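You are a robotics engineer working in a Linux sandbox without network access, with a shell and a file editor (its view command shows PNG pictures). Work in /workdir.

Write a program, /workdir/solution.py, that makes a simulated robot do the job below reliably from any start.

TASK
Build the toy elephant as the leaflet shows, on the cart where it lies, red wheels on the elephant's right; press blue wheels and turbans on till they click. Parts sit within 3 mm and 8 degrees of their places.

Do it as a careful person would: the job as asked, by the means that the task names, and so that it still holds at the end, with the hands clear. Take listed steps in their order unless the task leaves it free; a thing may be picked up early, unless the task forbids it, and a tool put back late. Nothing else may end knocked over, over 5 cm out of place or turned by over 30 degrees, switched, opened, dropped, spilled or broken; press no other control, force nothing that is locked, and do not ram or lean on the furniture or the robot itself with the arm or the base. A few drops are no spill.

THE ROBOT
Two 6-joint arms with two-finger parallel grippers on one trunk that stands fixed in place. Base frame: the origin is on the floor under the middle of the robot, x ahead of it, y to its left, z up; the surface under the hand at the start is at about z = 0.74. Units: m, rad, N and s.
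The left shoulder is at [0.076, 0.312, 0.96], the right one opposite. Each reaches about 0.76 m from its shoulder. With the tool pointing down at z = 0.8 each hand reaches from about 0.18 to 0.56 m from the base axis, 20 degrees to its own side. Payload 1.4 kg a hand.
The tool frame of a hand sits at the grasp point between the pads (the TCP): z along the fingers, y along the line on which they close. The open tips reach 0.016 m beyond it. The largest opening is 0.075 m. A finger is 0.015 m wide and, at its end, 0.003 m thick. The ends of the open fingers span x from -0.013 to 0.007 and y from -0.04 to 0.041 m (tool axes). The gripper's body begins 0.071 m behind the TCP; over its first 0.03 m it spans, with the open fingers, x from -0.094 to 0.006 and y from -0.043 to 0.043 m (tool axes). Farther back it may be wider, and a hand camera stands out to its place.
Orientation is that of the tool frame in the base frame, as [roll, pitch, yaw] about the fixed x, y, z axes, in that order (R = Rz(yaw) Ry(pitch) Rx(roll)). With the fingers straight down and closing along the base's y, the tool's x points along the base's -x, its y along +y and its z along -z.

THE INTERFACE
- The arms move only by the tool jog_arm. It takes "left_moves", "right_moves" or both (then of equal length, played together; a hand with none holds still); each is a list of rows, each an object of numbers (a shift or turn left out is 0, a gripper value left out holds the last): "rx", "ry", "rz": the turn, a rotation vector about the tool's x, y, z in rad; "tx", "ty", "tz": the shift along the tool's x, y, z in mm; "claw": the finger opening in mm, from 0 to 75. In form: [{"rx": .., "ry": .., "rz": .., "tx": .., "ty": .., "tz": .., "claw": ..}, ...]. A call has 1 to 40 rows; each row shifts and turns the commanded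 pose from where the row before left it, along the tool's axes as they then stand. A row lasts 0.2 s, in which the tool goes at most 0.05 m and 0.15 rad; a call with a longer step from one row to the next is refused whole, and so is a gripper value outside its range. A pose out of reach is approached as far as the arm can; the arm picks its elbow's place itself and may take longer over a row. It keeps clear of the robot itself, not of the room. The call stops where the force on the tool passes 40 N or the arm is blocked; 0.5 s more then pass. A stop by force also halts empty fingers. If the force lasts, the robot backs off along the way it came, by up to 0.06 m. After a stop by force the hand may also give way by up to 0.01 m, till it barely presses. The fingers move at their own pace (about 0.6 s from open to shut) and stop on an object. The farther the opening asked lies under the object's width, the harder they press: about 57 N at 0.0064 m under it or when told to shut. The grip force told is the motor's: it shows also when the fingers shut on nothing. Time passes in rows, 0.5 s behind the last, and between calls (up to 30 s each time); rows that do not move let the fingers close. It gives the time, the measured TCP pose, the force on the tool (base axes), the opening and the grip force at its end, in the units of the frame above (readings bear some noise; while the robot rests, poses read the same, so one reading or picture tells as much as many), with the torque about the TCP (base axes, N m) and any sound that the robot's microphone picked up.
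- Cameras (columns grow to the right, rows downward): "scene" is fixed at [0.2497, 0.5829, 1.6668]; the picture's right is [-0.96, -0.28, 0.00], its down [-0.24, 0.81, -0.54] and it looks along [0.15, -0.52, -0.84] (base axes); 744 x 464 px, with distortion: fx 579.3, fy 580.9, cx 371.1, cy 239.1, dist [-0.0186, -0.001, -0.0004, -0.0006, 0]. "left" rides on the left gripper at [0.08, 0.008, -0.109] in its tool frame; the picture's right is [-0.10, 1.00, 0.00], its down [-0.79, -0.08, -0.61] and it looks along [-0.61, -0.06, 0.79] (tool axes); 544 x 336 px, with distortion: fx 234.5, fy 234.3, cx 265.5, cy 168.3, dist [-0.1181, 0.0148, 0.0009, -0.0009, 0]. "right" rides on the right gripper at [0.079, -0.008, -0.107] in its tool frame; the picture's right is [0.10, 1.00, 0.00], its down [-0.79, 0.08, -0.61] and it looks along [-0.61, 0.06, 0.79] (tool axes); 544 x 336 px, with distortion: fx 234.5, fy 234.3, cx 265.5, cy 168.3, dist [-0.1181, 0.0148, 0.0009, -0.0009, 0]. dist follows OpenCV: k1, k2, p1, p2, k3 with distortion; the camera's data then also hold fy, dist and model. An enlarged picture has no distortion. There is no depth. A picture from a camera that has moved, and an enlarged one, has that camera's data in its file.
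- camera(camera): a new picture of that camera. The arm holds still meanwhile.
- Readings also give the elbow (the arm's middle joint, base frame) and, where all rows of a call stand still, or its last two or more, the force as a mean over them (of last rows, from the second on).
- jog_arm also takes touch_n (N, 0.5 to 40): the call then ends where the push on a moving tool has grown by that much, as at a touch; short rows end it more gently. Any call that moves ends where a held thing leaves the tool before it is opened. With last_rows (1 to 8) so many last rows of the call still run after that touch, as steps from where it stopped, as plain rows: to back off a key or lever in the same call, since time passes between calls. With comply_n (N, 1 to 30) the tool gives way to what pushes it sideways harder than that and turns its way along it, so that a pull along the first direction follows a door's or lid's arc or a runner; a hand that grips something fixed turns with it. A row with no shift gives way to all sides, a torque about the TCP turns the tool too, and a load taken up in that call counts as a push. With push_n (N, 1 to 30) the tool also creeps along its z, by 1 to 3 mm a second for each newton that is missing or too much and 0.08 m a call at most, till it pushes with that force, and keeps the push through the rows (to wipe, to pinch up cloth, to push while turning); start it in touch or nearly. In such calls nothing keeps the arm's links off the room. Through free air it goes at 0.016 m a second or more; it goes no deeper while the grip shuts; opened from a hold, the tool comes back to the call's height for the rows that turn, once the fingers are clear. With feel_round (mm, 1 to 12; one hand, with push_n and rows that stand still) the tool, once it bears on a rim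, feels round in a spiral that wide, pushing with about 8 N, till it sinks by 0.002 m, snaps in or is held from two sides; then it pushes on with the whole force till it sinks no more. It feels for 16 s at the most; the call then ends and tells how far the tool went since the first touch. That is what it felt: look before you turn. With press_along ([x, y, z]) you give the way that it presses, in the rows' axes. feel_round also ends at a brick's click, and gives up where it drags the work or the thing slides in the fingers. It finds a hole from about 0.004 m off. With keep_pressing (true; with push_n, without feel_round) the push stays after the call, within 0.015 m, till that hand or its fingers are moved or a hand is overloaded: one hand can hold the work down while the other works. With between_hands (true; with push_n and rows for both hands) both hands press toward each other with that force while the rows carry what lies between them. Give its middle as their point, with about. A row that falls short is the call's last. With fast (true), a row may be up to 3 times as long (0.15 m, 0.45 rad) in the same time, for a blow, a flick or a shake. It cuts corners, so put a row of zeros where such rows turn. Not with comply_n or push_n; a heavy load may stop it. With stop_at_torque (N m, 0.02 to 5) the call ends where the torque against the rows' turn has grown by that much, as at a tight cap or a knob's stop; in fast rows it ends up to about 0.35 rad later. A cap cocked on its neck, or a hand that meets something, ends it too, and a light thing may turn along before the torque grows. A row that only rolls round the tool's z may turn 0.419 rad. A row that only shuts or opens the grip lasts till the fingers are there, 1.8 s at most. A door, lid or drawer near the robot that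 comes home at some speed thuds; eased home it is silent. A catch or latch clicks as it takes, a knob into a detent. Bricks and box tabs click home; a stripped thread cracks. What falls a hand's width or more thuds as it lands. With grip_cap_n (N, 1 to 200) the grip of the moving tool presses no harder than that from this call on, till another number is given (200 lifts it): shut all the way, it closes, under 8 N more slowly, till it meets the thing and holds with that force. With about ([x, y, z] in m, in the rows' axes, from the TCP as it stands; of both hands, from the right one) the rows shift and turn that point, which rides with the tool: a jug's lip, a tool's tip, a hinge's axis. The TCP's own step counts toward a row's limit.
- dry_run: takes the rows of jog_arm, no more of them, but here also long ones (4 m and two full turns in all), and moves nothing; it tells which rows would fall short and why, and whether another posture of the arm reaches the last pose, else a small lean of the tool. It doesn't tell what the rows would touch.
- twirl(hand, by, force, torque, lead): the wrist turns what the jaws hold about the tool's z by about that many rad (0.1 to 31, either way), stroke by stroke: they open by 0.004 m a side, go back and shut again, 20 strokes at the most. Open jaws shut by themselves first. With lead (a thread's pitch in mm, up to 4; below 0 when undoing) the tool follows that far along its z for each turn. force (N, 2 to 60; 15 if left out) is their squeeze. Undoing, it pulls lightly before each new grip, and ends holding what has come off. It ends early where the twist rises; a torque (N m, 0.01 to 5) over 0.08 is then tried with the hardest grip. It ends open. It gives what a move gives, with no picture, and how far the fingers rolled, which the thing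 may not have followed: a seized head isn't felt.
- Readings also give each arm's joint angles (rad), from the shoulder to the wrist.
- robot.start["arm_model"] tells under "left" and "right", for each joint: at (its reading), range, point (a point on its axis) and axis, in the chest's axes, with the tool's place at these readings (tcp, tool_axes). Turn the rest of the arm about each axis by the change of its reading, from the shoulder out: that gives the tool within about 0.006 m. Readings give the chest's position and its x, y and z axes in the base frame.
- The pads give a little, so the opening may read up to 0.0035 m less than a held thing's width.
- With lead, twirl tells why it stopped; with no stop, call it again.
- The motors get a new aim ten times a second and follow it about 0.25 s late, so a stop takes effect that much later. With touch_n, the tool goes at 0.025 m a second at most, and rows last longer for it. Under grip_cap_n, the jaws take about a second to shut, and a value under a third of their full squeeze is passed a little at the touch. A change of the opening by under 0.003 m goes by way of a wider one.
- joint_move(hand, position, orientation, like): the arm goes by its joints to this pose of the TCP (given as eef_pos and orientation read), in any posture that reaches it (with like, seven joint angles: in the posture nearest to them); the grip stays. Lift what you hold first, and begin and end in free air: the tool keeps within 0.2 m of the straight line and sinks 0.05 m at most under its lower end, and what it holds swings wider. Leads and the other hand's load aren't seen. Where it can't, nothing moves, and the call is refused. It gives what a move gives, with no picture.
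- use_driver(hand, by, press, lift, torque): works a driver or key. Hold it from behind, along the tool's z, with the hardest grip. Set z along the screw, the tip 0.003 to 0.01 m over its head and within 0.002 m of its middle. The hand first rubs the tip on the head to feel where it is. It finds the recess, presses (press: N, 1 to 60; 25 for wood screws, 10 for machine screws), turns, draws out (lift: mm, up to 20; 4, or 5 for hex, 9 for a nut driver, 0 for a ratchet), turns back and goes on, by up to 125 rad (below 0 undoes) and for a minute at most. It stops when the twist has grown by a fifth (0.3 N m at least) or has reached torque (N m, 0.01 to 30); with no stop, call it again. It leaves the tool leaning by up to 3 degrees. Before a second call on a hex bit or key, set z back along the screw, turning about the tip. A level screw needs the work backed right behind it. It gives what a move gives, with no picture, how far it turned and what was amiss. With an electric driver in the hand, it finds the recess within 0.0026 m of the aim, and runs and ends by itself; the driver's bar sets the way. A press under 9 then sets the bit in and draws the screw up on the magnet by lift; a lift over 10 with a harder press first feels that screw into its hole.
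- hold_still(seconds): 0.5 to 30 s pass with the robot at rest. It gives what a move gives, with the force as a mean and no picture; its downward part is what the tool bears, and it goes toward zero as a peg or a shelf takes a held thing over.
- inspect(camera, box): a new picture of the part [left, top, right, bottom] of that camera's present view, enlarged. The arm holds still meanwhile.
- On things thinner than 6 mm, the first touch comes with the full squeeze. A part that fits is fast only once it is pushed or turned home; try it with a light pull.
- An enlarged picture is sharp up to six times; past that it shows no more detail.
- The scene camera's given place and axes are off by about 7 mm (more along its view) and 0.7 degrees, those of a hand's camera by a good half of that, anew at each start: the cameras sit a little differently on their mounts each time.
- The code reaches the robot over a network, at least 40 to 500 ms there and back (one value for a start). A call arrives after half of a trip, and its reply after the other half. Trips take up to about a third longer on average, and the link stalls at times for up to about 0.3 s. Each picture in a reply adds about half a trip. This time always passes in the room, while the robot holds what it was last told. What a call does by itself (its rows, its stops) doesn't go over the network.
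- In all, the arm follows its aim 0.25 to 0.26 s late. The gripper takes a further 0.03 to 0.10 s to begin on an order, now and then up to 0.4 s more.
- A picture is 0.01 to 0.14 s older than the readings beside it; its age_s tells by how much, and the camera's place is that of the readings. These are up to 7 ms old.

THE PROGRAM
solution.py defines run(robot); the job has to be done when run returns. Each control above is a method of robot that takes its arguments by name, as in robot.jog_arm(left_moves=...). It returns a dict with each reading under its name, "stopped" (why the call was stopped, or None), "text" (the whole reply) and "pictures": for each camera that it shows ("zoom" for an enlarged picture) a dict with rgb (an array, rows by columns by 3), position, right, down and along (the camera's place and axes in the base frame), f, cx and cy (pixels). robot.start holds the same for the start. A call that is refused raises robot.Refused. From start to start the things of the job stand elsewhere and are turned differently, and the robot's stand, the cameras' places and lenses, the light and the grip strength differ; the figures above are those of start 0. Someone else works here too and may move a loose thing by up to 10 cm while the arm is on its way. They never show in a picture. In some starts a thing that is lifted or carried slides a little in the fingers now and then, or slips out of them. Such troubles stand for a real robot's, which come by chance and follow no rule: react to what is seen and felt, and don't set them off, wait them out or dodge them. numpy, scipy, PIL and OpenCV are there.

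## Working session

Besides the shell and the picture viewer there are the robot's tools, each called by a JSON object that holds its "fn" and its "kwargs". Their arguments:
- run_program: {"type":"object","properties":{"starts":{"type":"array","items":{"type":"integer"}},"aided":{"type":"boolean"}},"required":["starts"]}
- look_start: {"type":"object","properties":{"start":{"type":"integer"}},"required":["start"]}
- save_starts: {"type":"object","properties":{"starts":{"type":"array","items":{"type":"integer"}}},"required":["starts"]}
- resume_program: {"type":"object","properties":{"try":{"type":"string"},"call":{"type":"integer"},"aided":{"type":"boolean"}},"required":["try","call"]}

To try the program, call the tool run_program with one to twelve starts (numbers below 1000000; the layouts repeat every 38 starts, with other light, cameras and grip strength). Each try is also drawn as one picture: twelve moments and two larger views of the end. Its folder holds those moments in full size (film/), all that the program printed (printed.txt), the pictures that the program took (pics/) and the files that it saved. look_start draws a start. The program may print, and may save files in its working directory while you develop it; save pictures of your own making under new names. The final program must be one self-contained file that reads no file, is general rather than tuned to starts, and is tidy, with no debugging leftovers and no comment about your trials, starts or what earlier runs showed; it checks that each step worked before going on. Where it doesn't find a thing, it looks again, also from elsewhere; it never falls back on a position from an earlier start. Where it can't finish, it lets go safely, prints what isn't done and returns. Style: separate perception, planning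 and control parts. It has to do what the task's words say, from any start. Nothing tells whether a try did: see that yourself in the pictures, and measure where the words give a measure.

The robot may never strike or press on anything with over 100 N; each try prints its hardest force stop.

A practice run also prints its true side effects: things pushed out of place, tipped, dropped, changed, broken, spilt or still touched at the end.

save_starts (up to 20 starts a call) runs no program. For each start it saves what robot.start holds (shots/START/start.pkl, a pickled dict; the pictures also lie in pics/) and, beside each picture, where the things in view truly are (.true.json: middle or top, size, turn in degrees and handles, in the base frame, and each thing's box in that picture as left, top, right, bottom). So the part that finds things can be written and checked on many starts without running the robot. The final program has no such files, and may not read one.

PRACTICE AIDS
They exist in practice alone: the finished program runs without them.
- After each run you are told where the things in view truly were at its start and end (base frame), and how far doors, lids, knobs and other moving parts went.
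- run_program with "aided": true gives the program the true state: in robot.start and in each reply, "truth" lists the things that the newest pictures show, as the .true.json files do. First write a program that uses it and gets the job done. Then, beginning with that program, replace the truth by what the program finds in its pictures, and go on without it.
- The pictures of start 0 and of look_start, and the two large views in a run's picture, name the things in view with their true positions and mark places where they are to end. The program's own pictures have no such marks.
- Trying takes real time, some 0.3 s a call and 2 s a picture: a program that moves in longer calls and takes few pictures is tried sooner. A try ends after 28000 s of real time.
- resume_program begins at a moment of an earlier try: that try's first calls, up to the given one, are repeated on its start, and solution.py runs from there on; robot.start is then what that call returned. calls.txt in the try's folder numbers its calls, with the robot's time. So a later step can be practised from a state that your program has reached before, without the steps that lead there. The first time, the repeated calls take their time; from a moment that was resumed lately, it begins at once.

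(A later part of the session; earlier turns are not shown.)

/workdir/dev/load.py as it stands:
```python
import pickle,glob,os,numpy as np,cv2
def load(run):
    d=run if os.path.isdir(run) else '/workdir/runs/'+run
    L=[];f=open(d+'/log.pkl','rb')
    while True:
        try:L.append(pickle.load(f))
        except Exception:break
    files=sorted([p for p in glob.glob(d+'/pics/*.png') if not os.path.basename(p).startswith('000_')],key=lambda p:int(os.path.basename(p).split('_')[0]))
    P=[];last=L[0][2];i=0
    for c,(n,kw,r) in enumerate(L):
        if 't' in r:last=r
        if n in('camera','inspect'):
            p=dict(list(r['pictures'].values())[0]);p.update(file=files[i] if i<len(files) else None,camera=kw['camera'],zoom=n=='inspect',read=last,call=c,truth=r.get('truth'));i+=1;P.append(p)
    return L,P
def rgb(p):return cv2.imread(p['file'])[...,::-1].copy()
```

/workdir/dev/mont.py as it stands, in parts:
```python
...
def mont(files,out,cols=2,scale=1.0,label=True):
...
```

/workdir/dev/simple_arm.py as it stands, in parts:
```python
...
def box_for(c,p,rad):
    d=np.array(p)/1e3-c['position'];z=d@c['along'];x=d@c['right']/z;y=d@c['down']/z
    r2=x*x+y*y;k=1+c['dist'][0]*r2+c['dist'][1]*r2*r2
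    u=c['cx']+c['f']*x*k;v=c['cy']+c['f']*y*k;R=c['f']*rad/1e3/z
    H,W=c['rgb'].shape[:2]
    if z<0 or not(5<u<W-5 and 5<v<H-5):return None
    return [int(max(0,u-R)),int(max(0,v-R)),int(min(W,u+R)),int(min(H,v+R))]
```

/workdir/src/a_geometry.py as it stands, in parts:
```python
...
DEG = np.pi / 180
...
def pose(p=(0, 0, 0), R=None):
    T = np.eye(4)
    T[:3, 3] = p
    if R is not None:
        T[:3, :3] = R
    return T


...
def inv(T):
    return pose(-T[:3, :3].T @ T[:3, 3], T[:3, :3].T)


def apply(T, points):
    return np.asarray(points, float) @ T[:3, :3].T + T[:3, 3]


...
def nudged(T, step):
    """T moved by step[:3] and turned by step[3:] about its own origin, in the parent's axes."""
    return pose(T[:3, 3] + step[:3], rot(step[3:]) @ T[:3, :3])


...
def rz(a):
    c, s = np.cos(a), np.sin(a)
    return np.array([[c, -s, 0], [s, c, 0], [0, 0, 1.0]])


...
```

View /workdir/tmp/a.png

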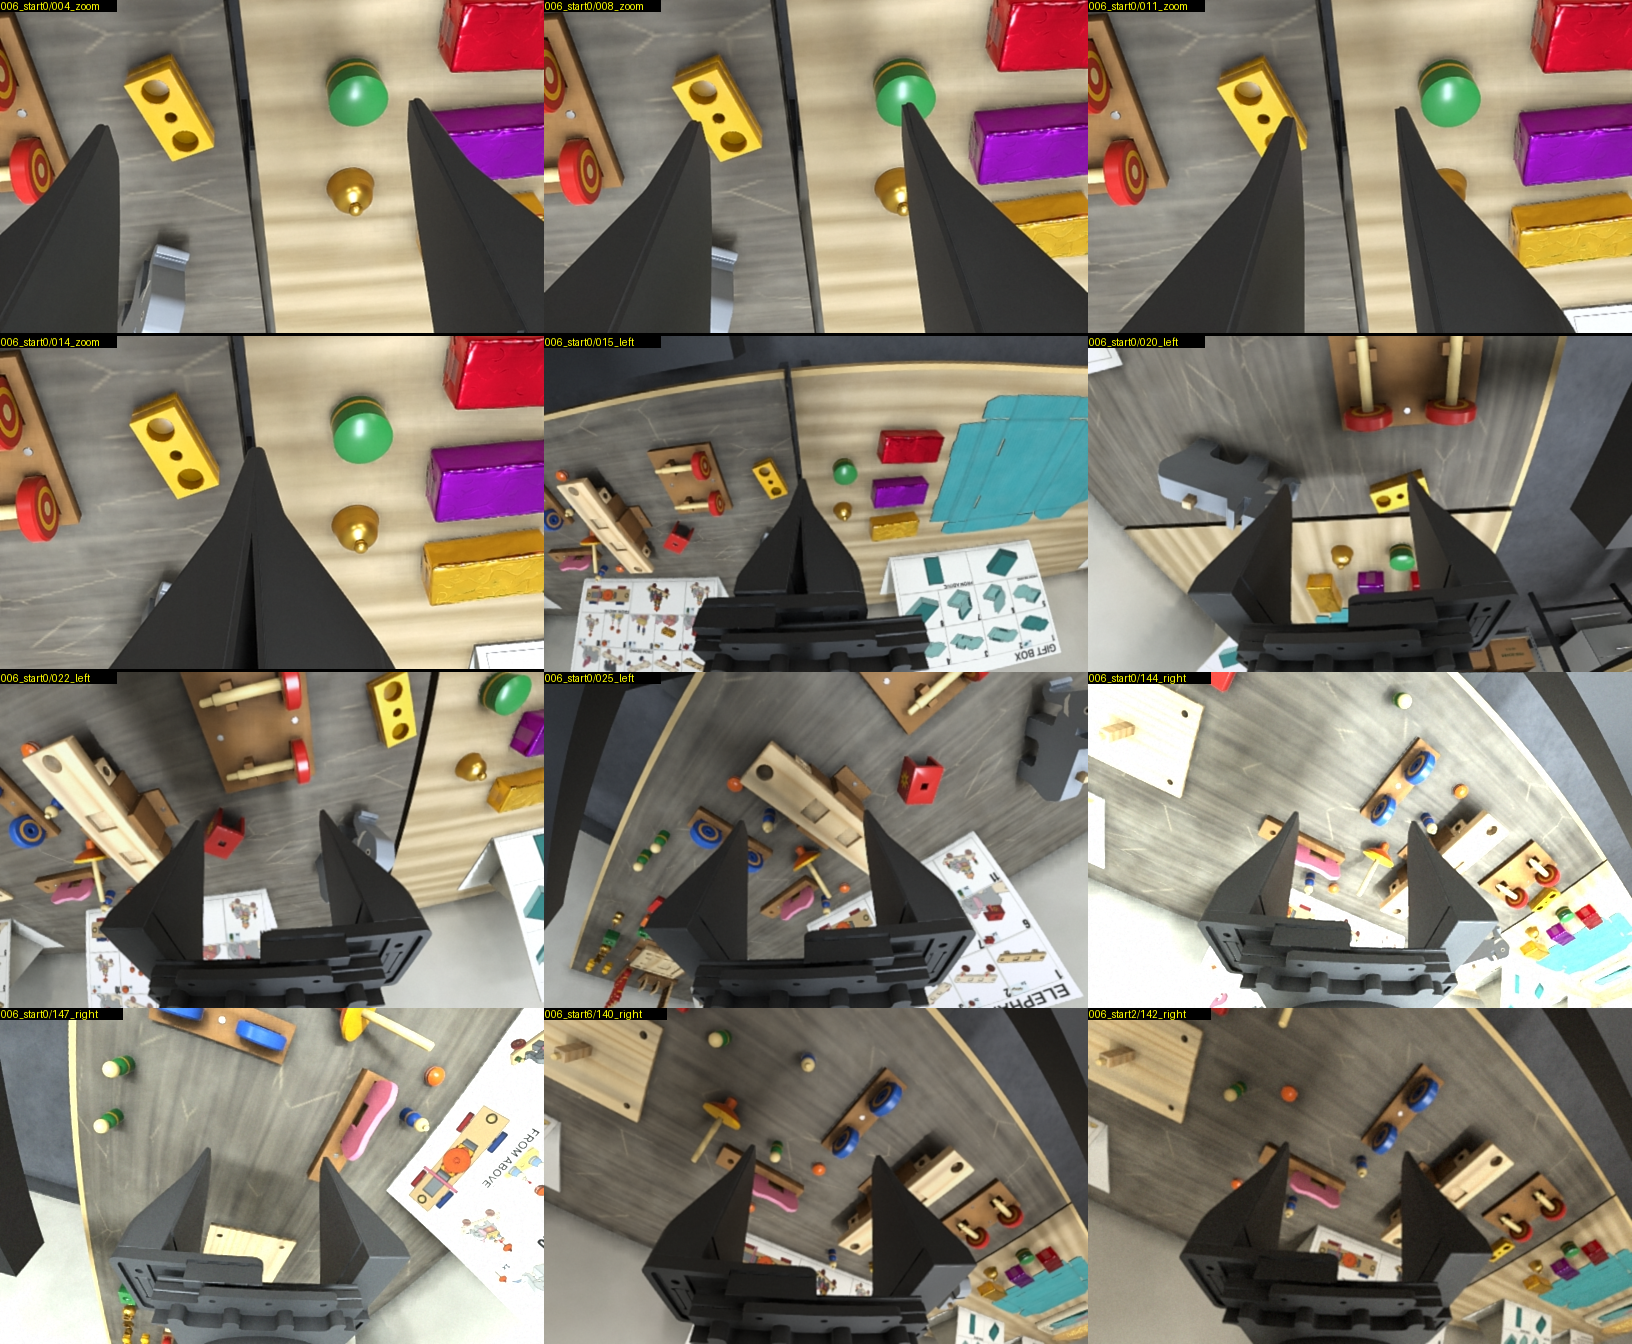

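```bash
cd /workdir; python3 - <<'E'
import sys;sys.path.insert(0,'dev')
from load import *;from mont import mont
L,P=load('006_start12');L2,P2=load('006_start2')
print([t['name'] for t in L[0][2]['truth']],len(P),len(P2))
def crop(p,w=500):
    im=rgb(p);c=im.shape[1]//2;return im[:,c-w//2:c+w//2]
mont([crop(P[i]) for i in [93,95,96,97,98,99,100,101,104,106]]+[crop(P2[i]) for i in [95,98]],'tmp/a.png',4,0.9)
E
```

```text
['red wheel with axle', 'red wheel with axle', 'wooden elephant', 'elephant ears', 'red saddle', 'yellow seat', 'toy parasol', 'blue rider', 'green guard', 'blue rider', 'green guard', 'blue wheel', 'blue wheel', 'orange turban', 'orange turban', 'pine toy cart'] 109 109
```

View /workdir/tmp/a.png

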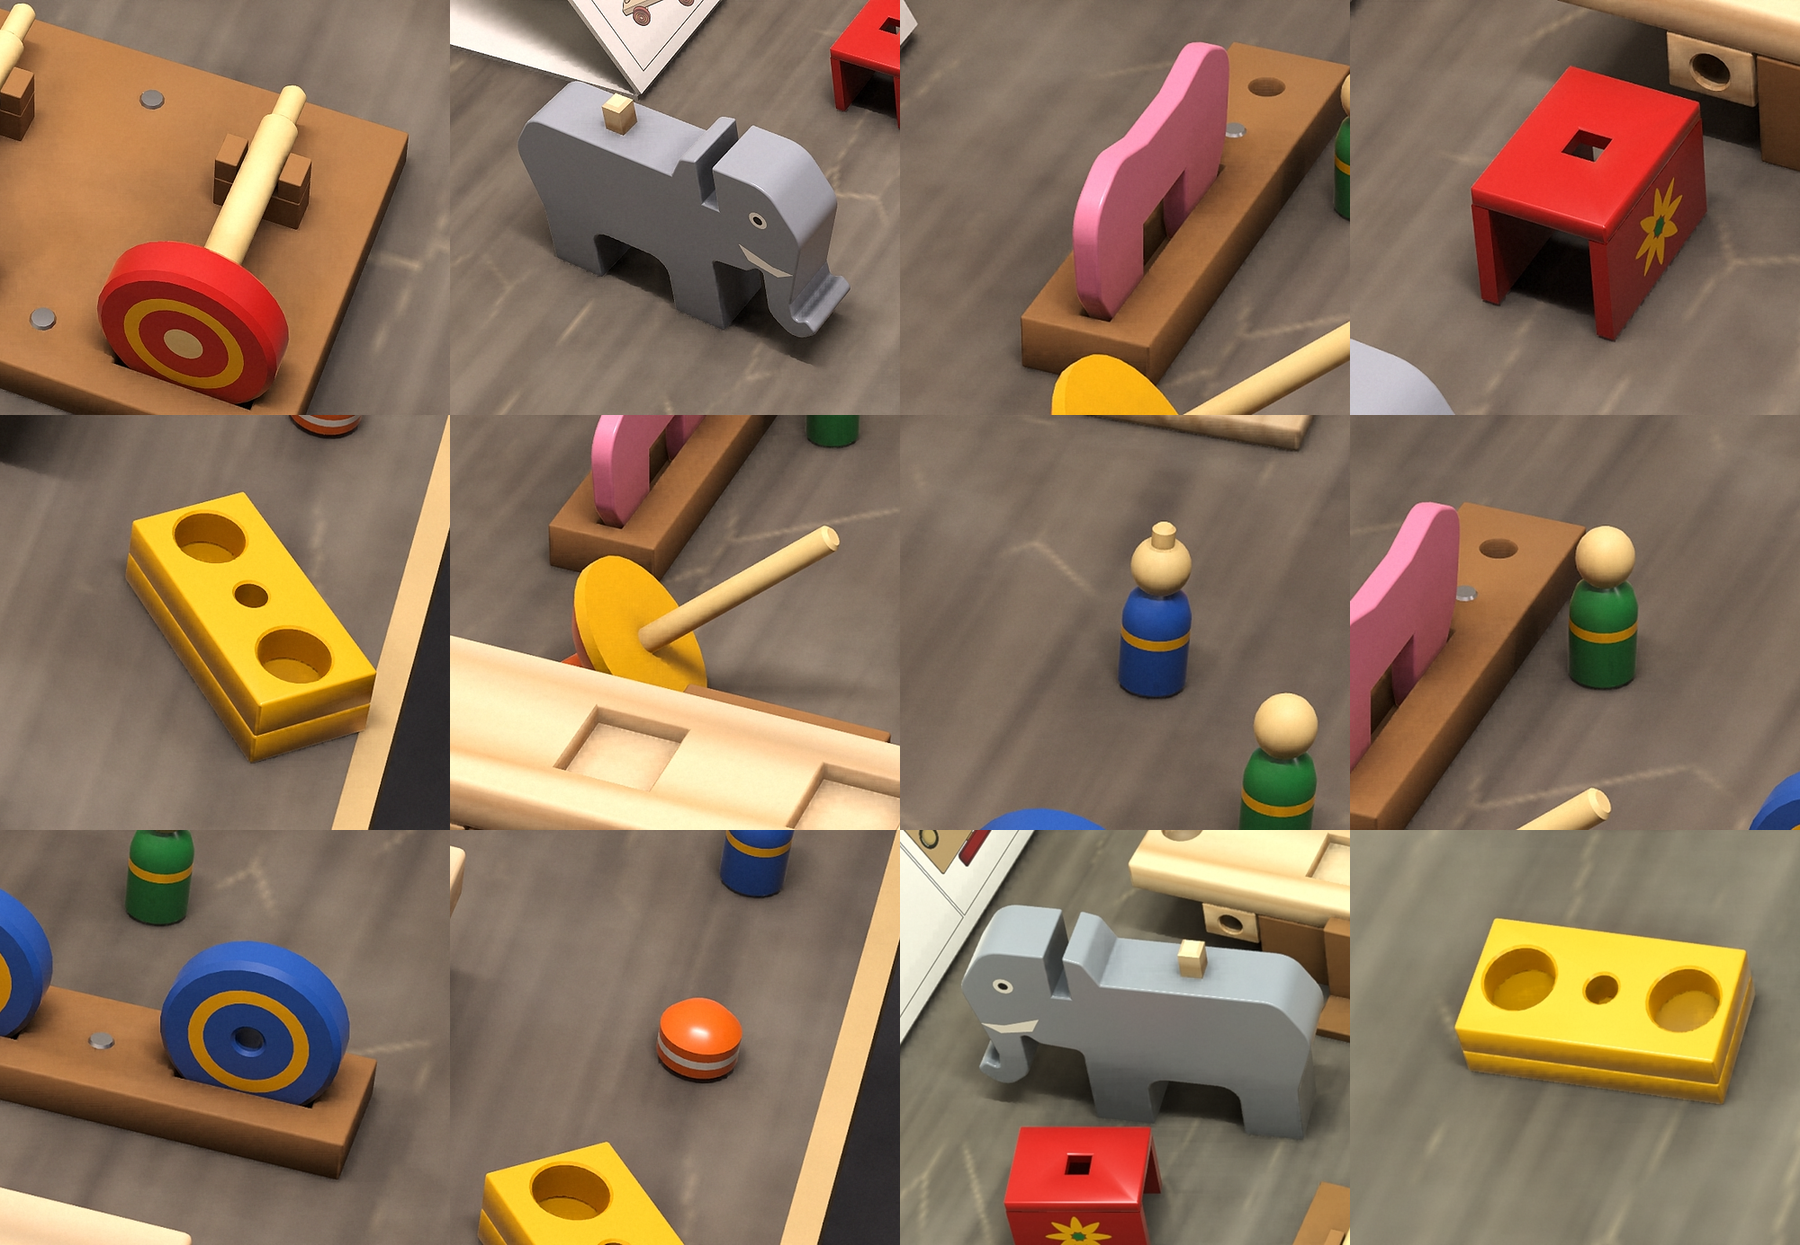

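```bash
cd /workdir; cat > dev/rect.py <<'E'
import sys,json,pickle;sys.path[:0]=['/workdir/dev','/workdir/src']
from load import *;from a_geometry import *
from scipy.optimize import least_squares
def campose(p):
    R=np.column_stack([p['right'],p['down'],p['along']]);u,_,v=np.linalg.svd(R);return pose(np.array(p['position'])*1e3,u@v)
def proj(p,T,W):
    c=apply(inv(T),W);x=c[...,0]/c[...,2];y=c[...,1]/c[...,2]
    if p.get('dist') is not None:
        k1,k2,p1,p2,_=p['dist'];r=x*x+y*y;k=1+k1*r+k2*r*r
        x,y=x*k+2*p1*x*y+p2*(r+2*x*x),y*k+p1*(r+2*y*y)+2*p2*x*y
    return np.stack([p['cx']+p['f']*x,p['cy']+p.get('fy',p['f'])*y],-1)
def scenecal(s):
    p=json.load(open(f'/workdir/shots/{s}/pics/000_scene.json'));T=campose(p)
    th=[t for t in json.load(open(f'/workdir/shots/{s}/pics/000_scene.true.json'))['things'] if 'box' in t and t['name'].split()[-1] in('rider','guard','turban','seat','saddle')]
    W=np.array([t['centre'] for t in th])*1e3;U=np.array([[(t['box'][0]+t['box'][2])/2,(t['box'][1]+t['box'][3])/2] for t in th])
    r=least_squares(lambda x:np.r_[(proj(p,nudged(T,x),W)-U).ravel()/.5,x/[7,7,7,.012,.012,.012]],np.zeros(6),loss='soft_l1')
    return nudged(T,r.x)
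def rect(pics,T,F,lo,hi,sc,grid=10):
    a,b=np.meshgrid(np.arange(lo[0],hi[0],1/sc),np.arange(hi[1],lo[1],-1/sc))
    W=apply(F,np.stack([a,b,0*a],-1));out=np.zeros(a.shape+(3,),np.uint8)
    for p in sorted(pics,key=lambda p:p['f']):
        u=proj(p,T,W).astype(np.float32);im=rgb(p);m=(u[...,0]>2)&(u[...,1]>2)&(u[...,0]<im.shape[1]-3)&(u[...,1]<im.shape[0]-3)
        out[m]=cv2.remap(im,u[...,0],u[...,1],cv2.INTER_CUBIC)[m]
    o=out.copy()
    for x in range(int(np.ceil(lo[0]/grid))*grid,int(hi[0]),grid):
        c=int(round((x-lo[0])*sc));o[:,c]=(0,255,255);cv2.putText(out,str(x),(c-8,10),0,.33,(255,255,255));cv2.putText(o,str(x),(c-8,10),0,.33,(255,255,255))
    for y in range(int(np.ceil(lo[1]/grid+.01))*grid,int(hi[1]),grid):
        c=int(round((hi[1]-y)*sc));o[c]=(0,255,255);cv2.putText(out,str(y),(0,c+4),0,.33,(255,255,255));cv2.putText(o,str(y),(0,c+4),0,.33,(255,255,255))
    return cv2.addWeighted(out,.7,o,.3,0)
XZ=np.column_stack([X,Z,-Y]);YZ=np.column_stack([Y,Z,X])
def save(f,im):cv2.imwrite(f,im[...,::-1])
def stack(rows):
    R=[]
    for r in rows:
        h=max(i.shape[0] for i in r);R.append(np.hstack([np.pad(i,((0,h-i.shape[0]),(0,4),(0,0))) for i in r]))
    w=max(r.shape[1] for r in R);return np.vstack([np.pad(r,((0,4),(0,w-r.shape[1]),(0,0))) for r in R])
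E
python3 - <<'E'
import sys;sys.path.insert(0,'dev')
from rect import *
D={s:(load(f'006_start{s}'),scenecal(s)) for s in (6,12,2)}
Zs=lambda s:[p for p in D[s][0][1] if p['camera']=='scene']
print([t for t in D[12][0][0][0][2]['truth'] if 'cart' in t['name']])
a=rect(Zs(6),D[6][1],pose([433,80,792]),(-140,-70),(140,70),3.2)
b=rect(Zs(12),D[12][1],pose([433,60,740],XZ),(-140,-30),(140,70),3.2)
c=rect(Zs(6),D[6][1],pose([433,80,752]),(-160,120),(10,260),3.2)
d=rect(Zs(6),D[6][1],pose([433,80,754]),(-160,-180),(10,-120),3.2)
e=rect(Zs(6),D[6][1],pose([433,80,756]),(70,-290),(130,-120),3.2)
f=rect(Zs(2),D[2][1],pose([515,194,740],rz(9*DEG))@pose([0,14,0],XZ),(-82,-8),(82,108),6)
save('tmp/a.png',stack([[a,b],[stack([[c],[d]]),e,f]]))
E
```

```text
[{'name': 'pine toy cart', 'centre': [0.433, 0.03, 0.776], 'size': [0.256, 0.06, 0.035], 'yaw': 180.0, 'tilt': 0, 'foot_top_z': [0.759, 0.794]}]
```

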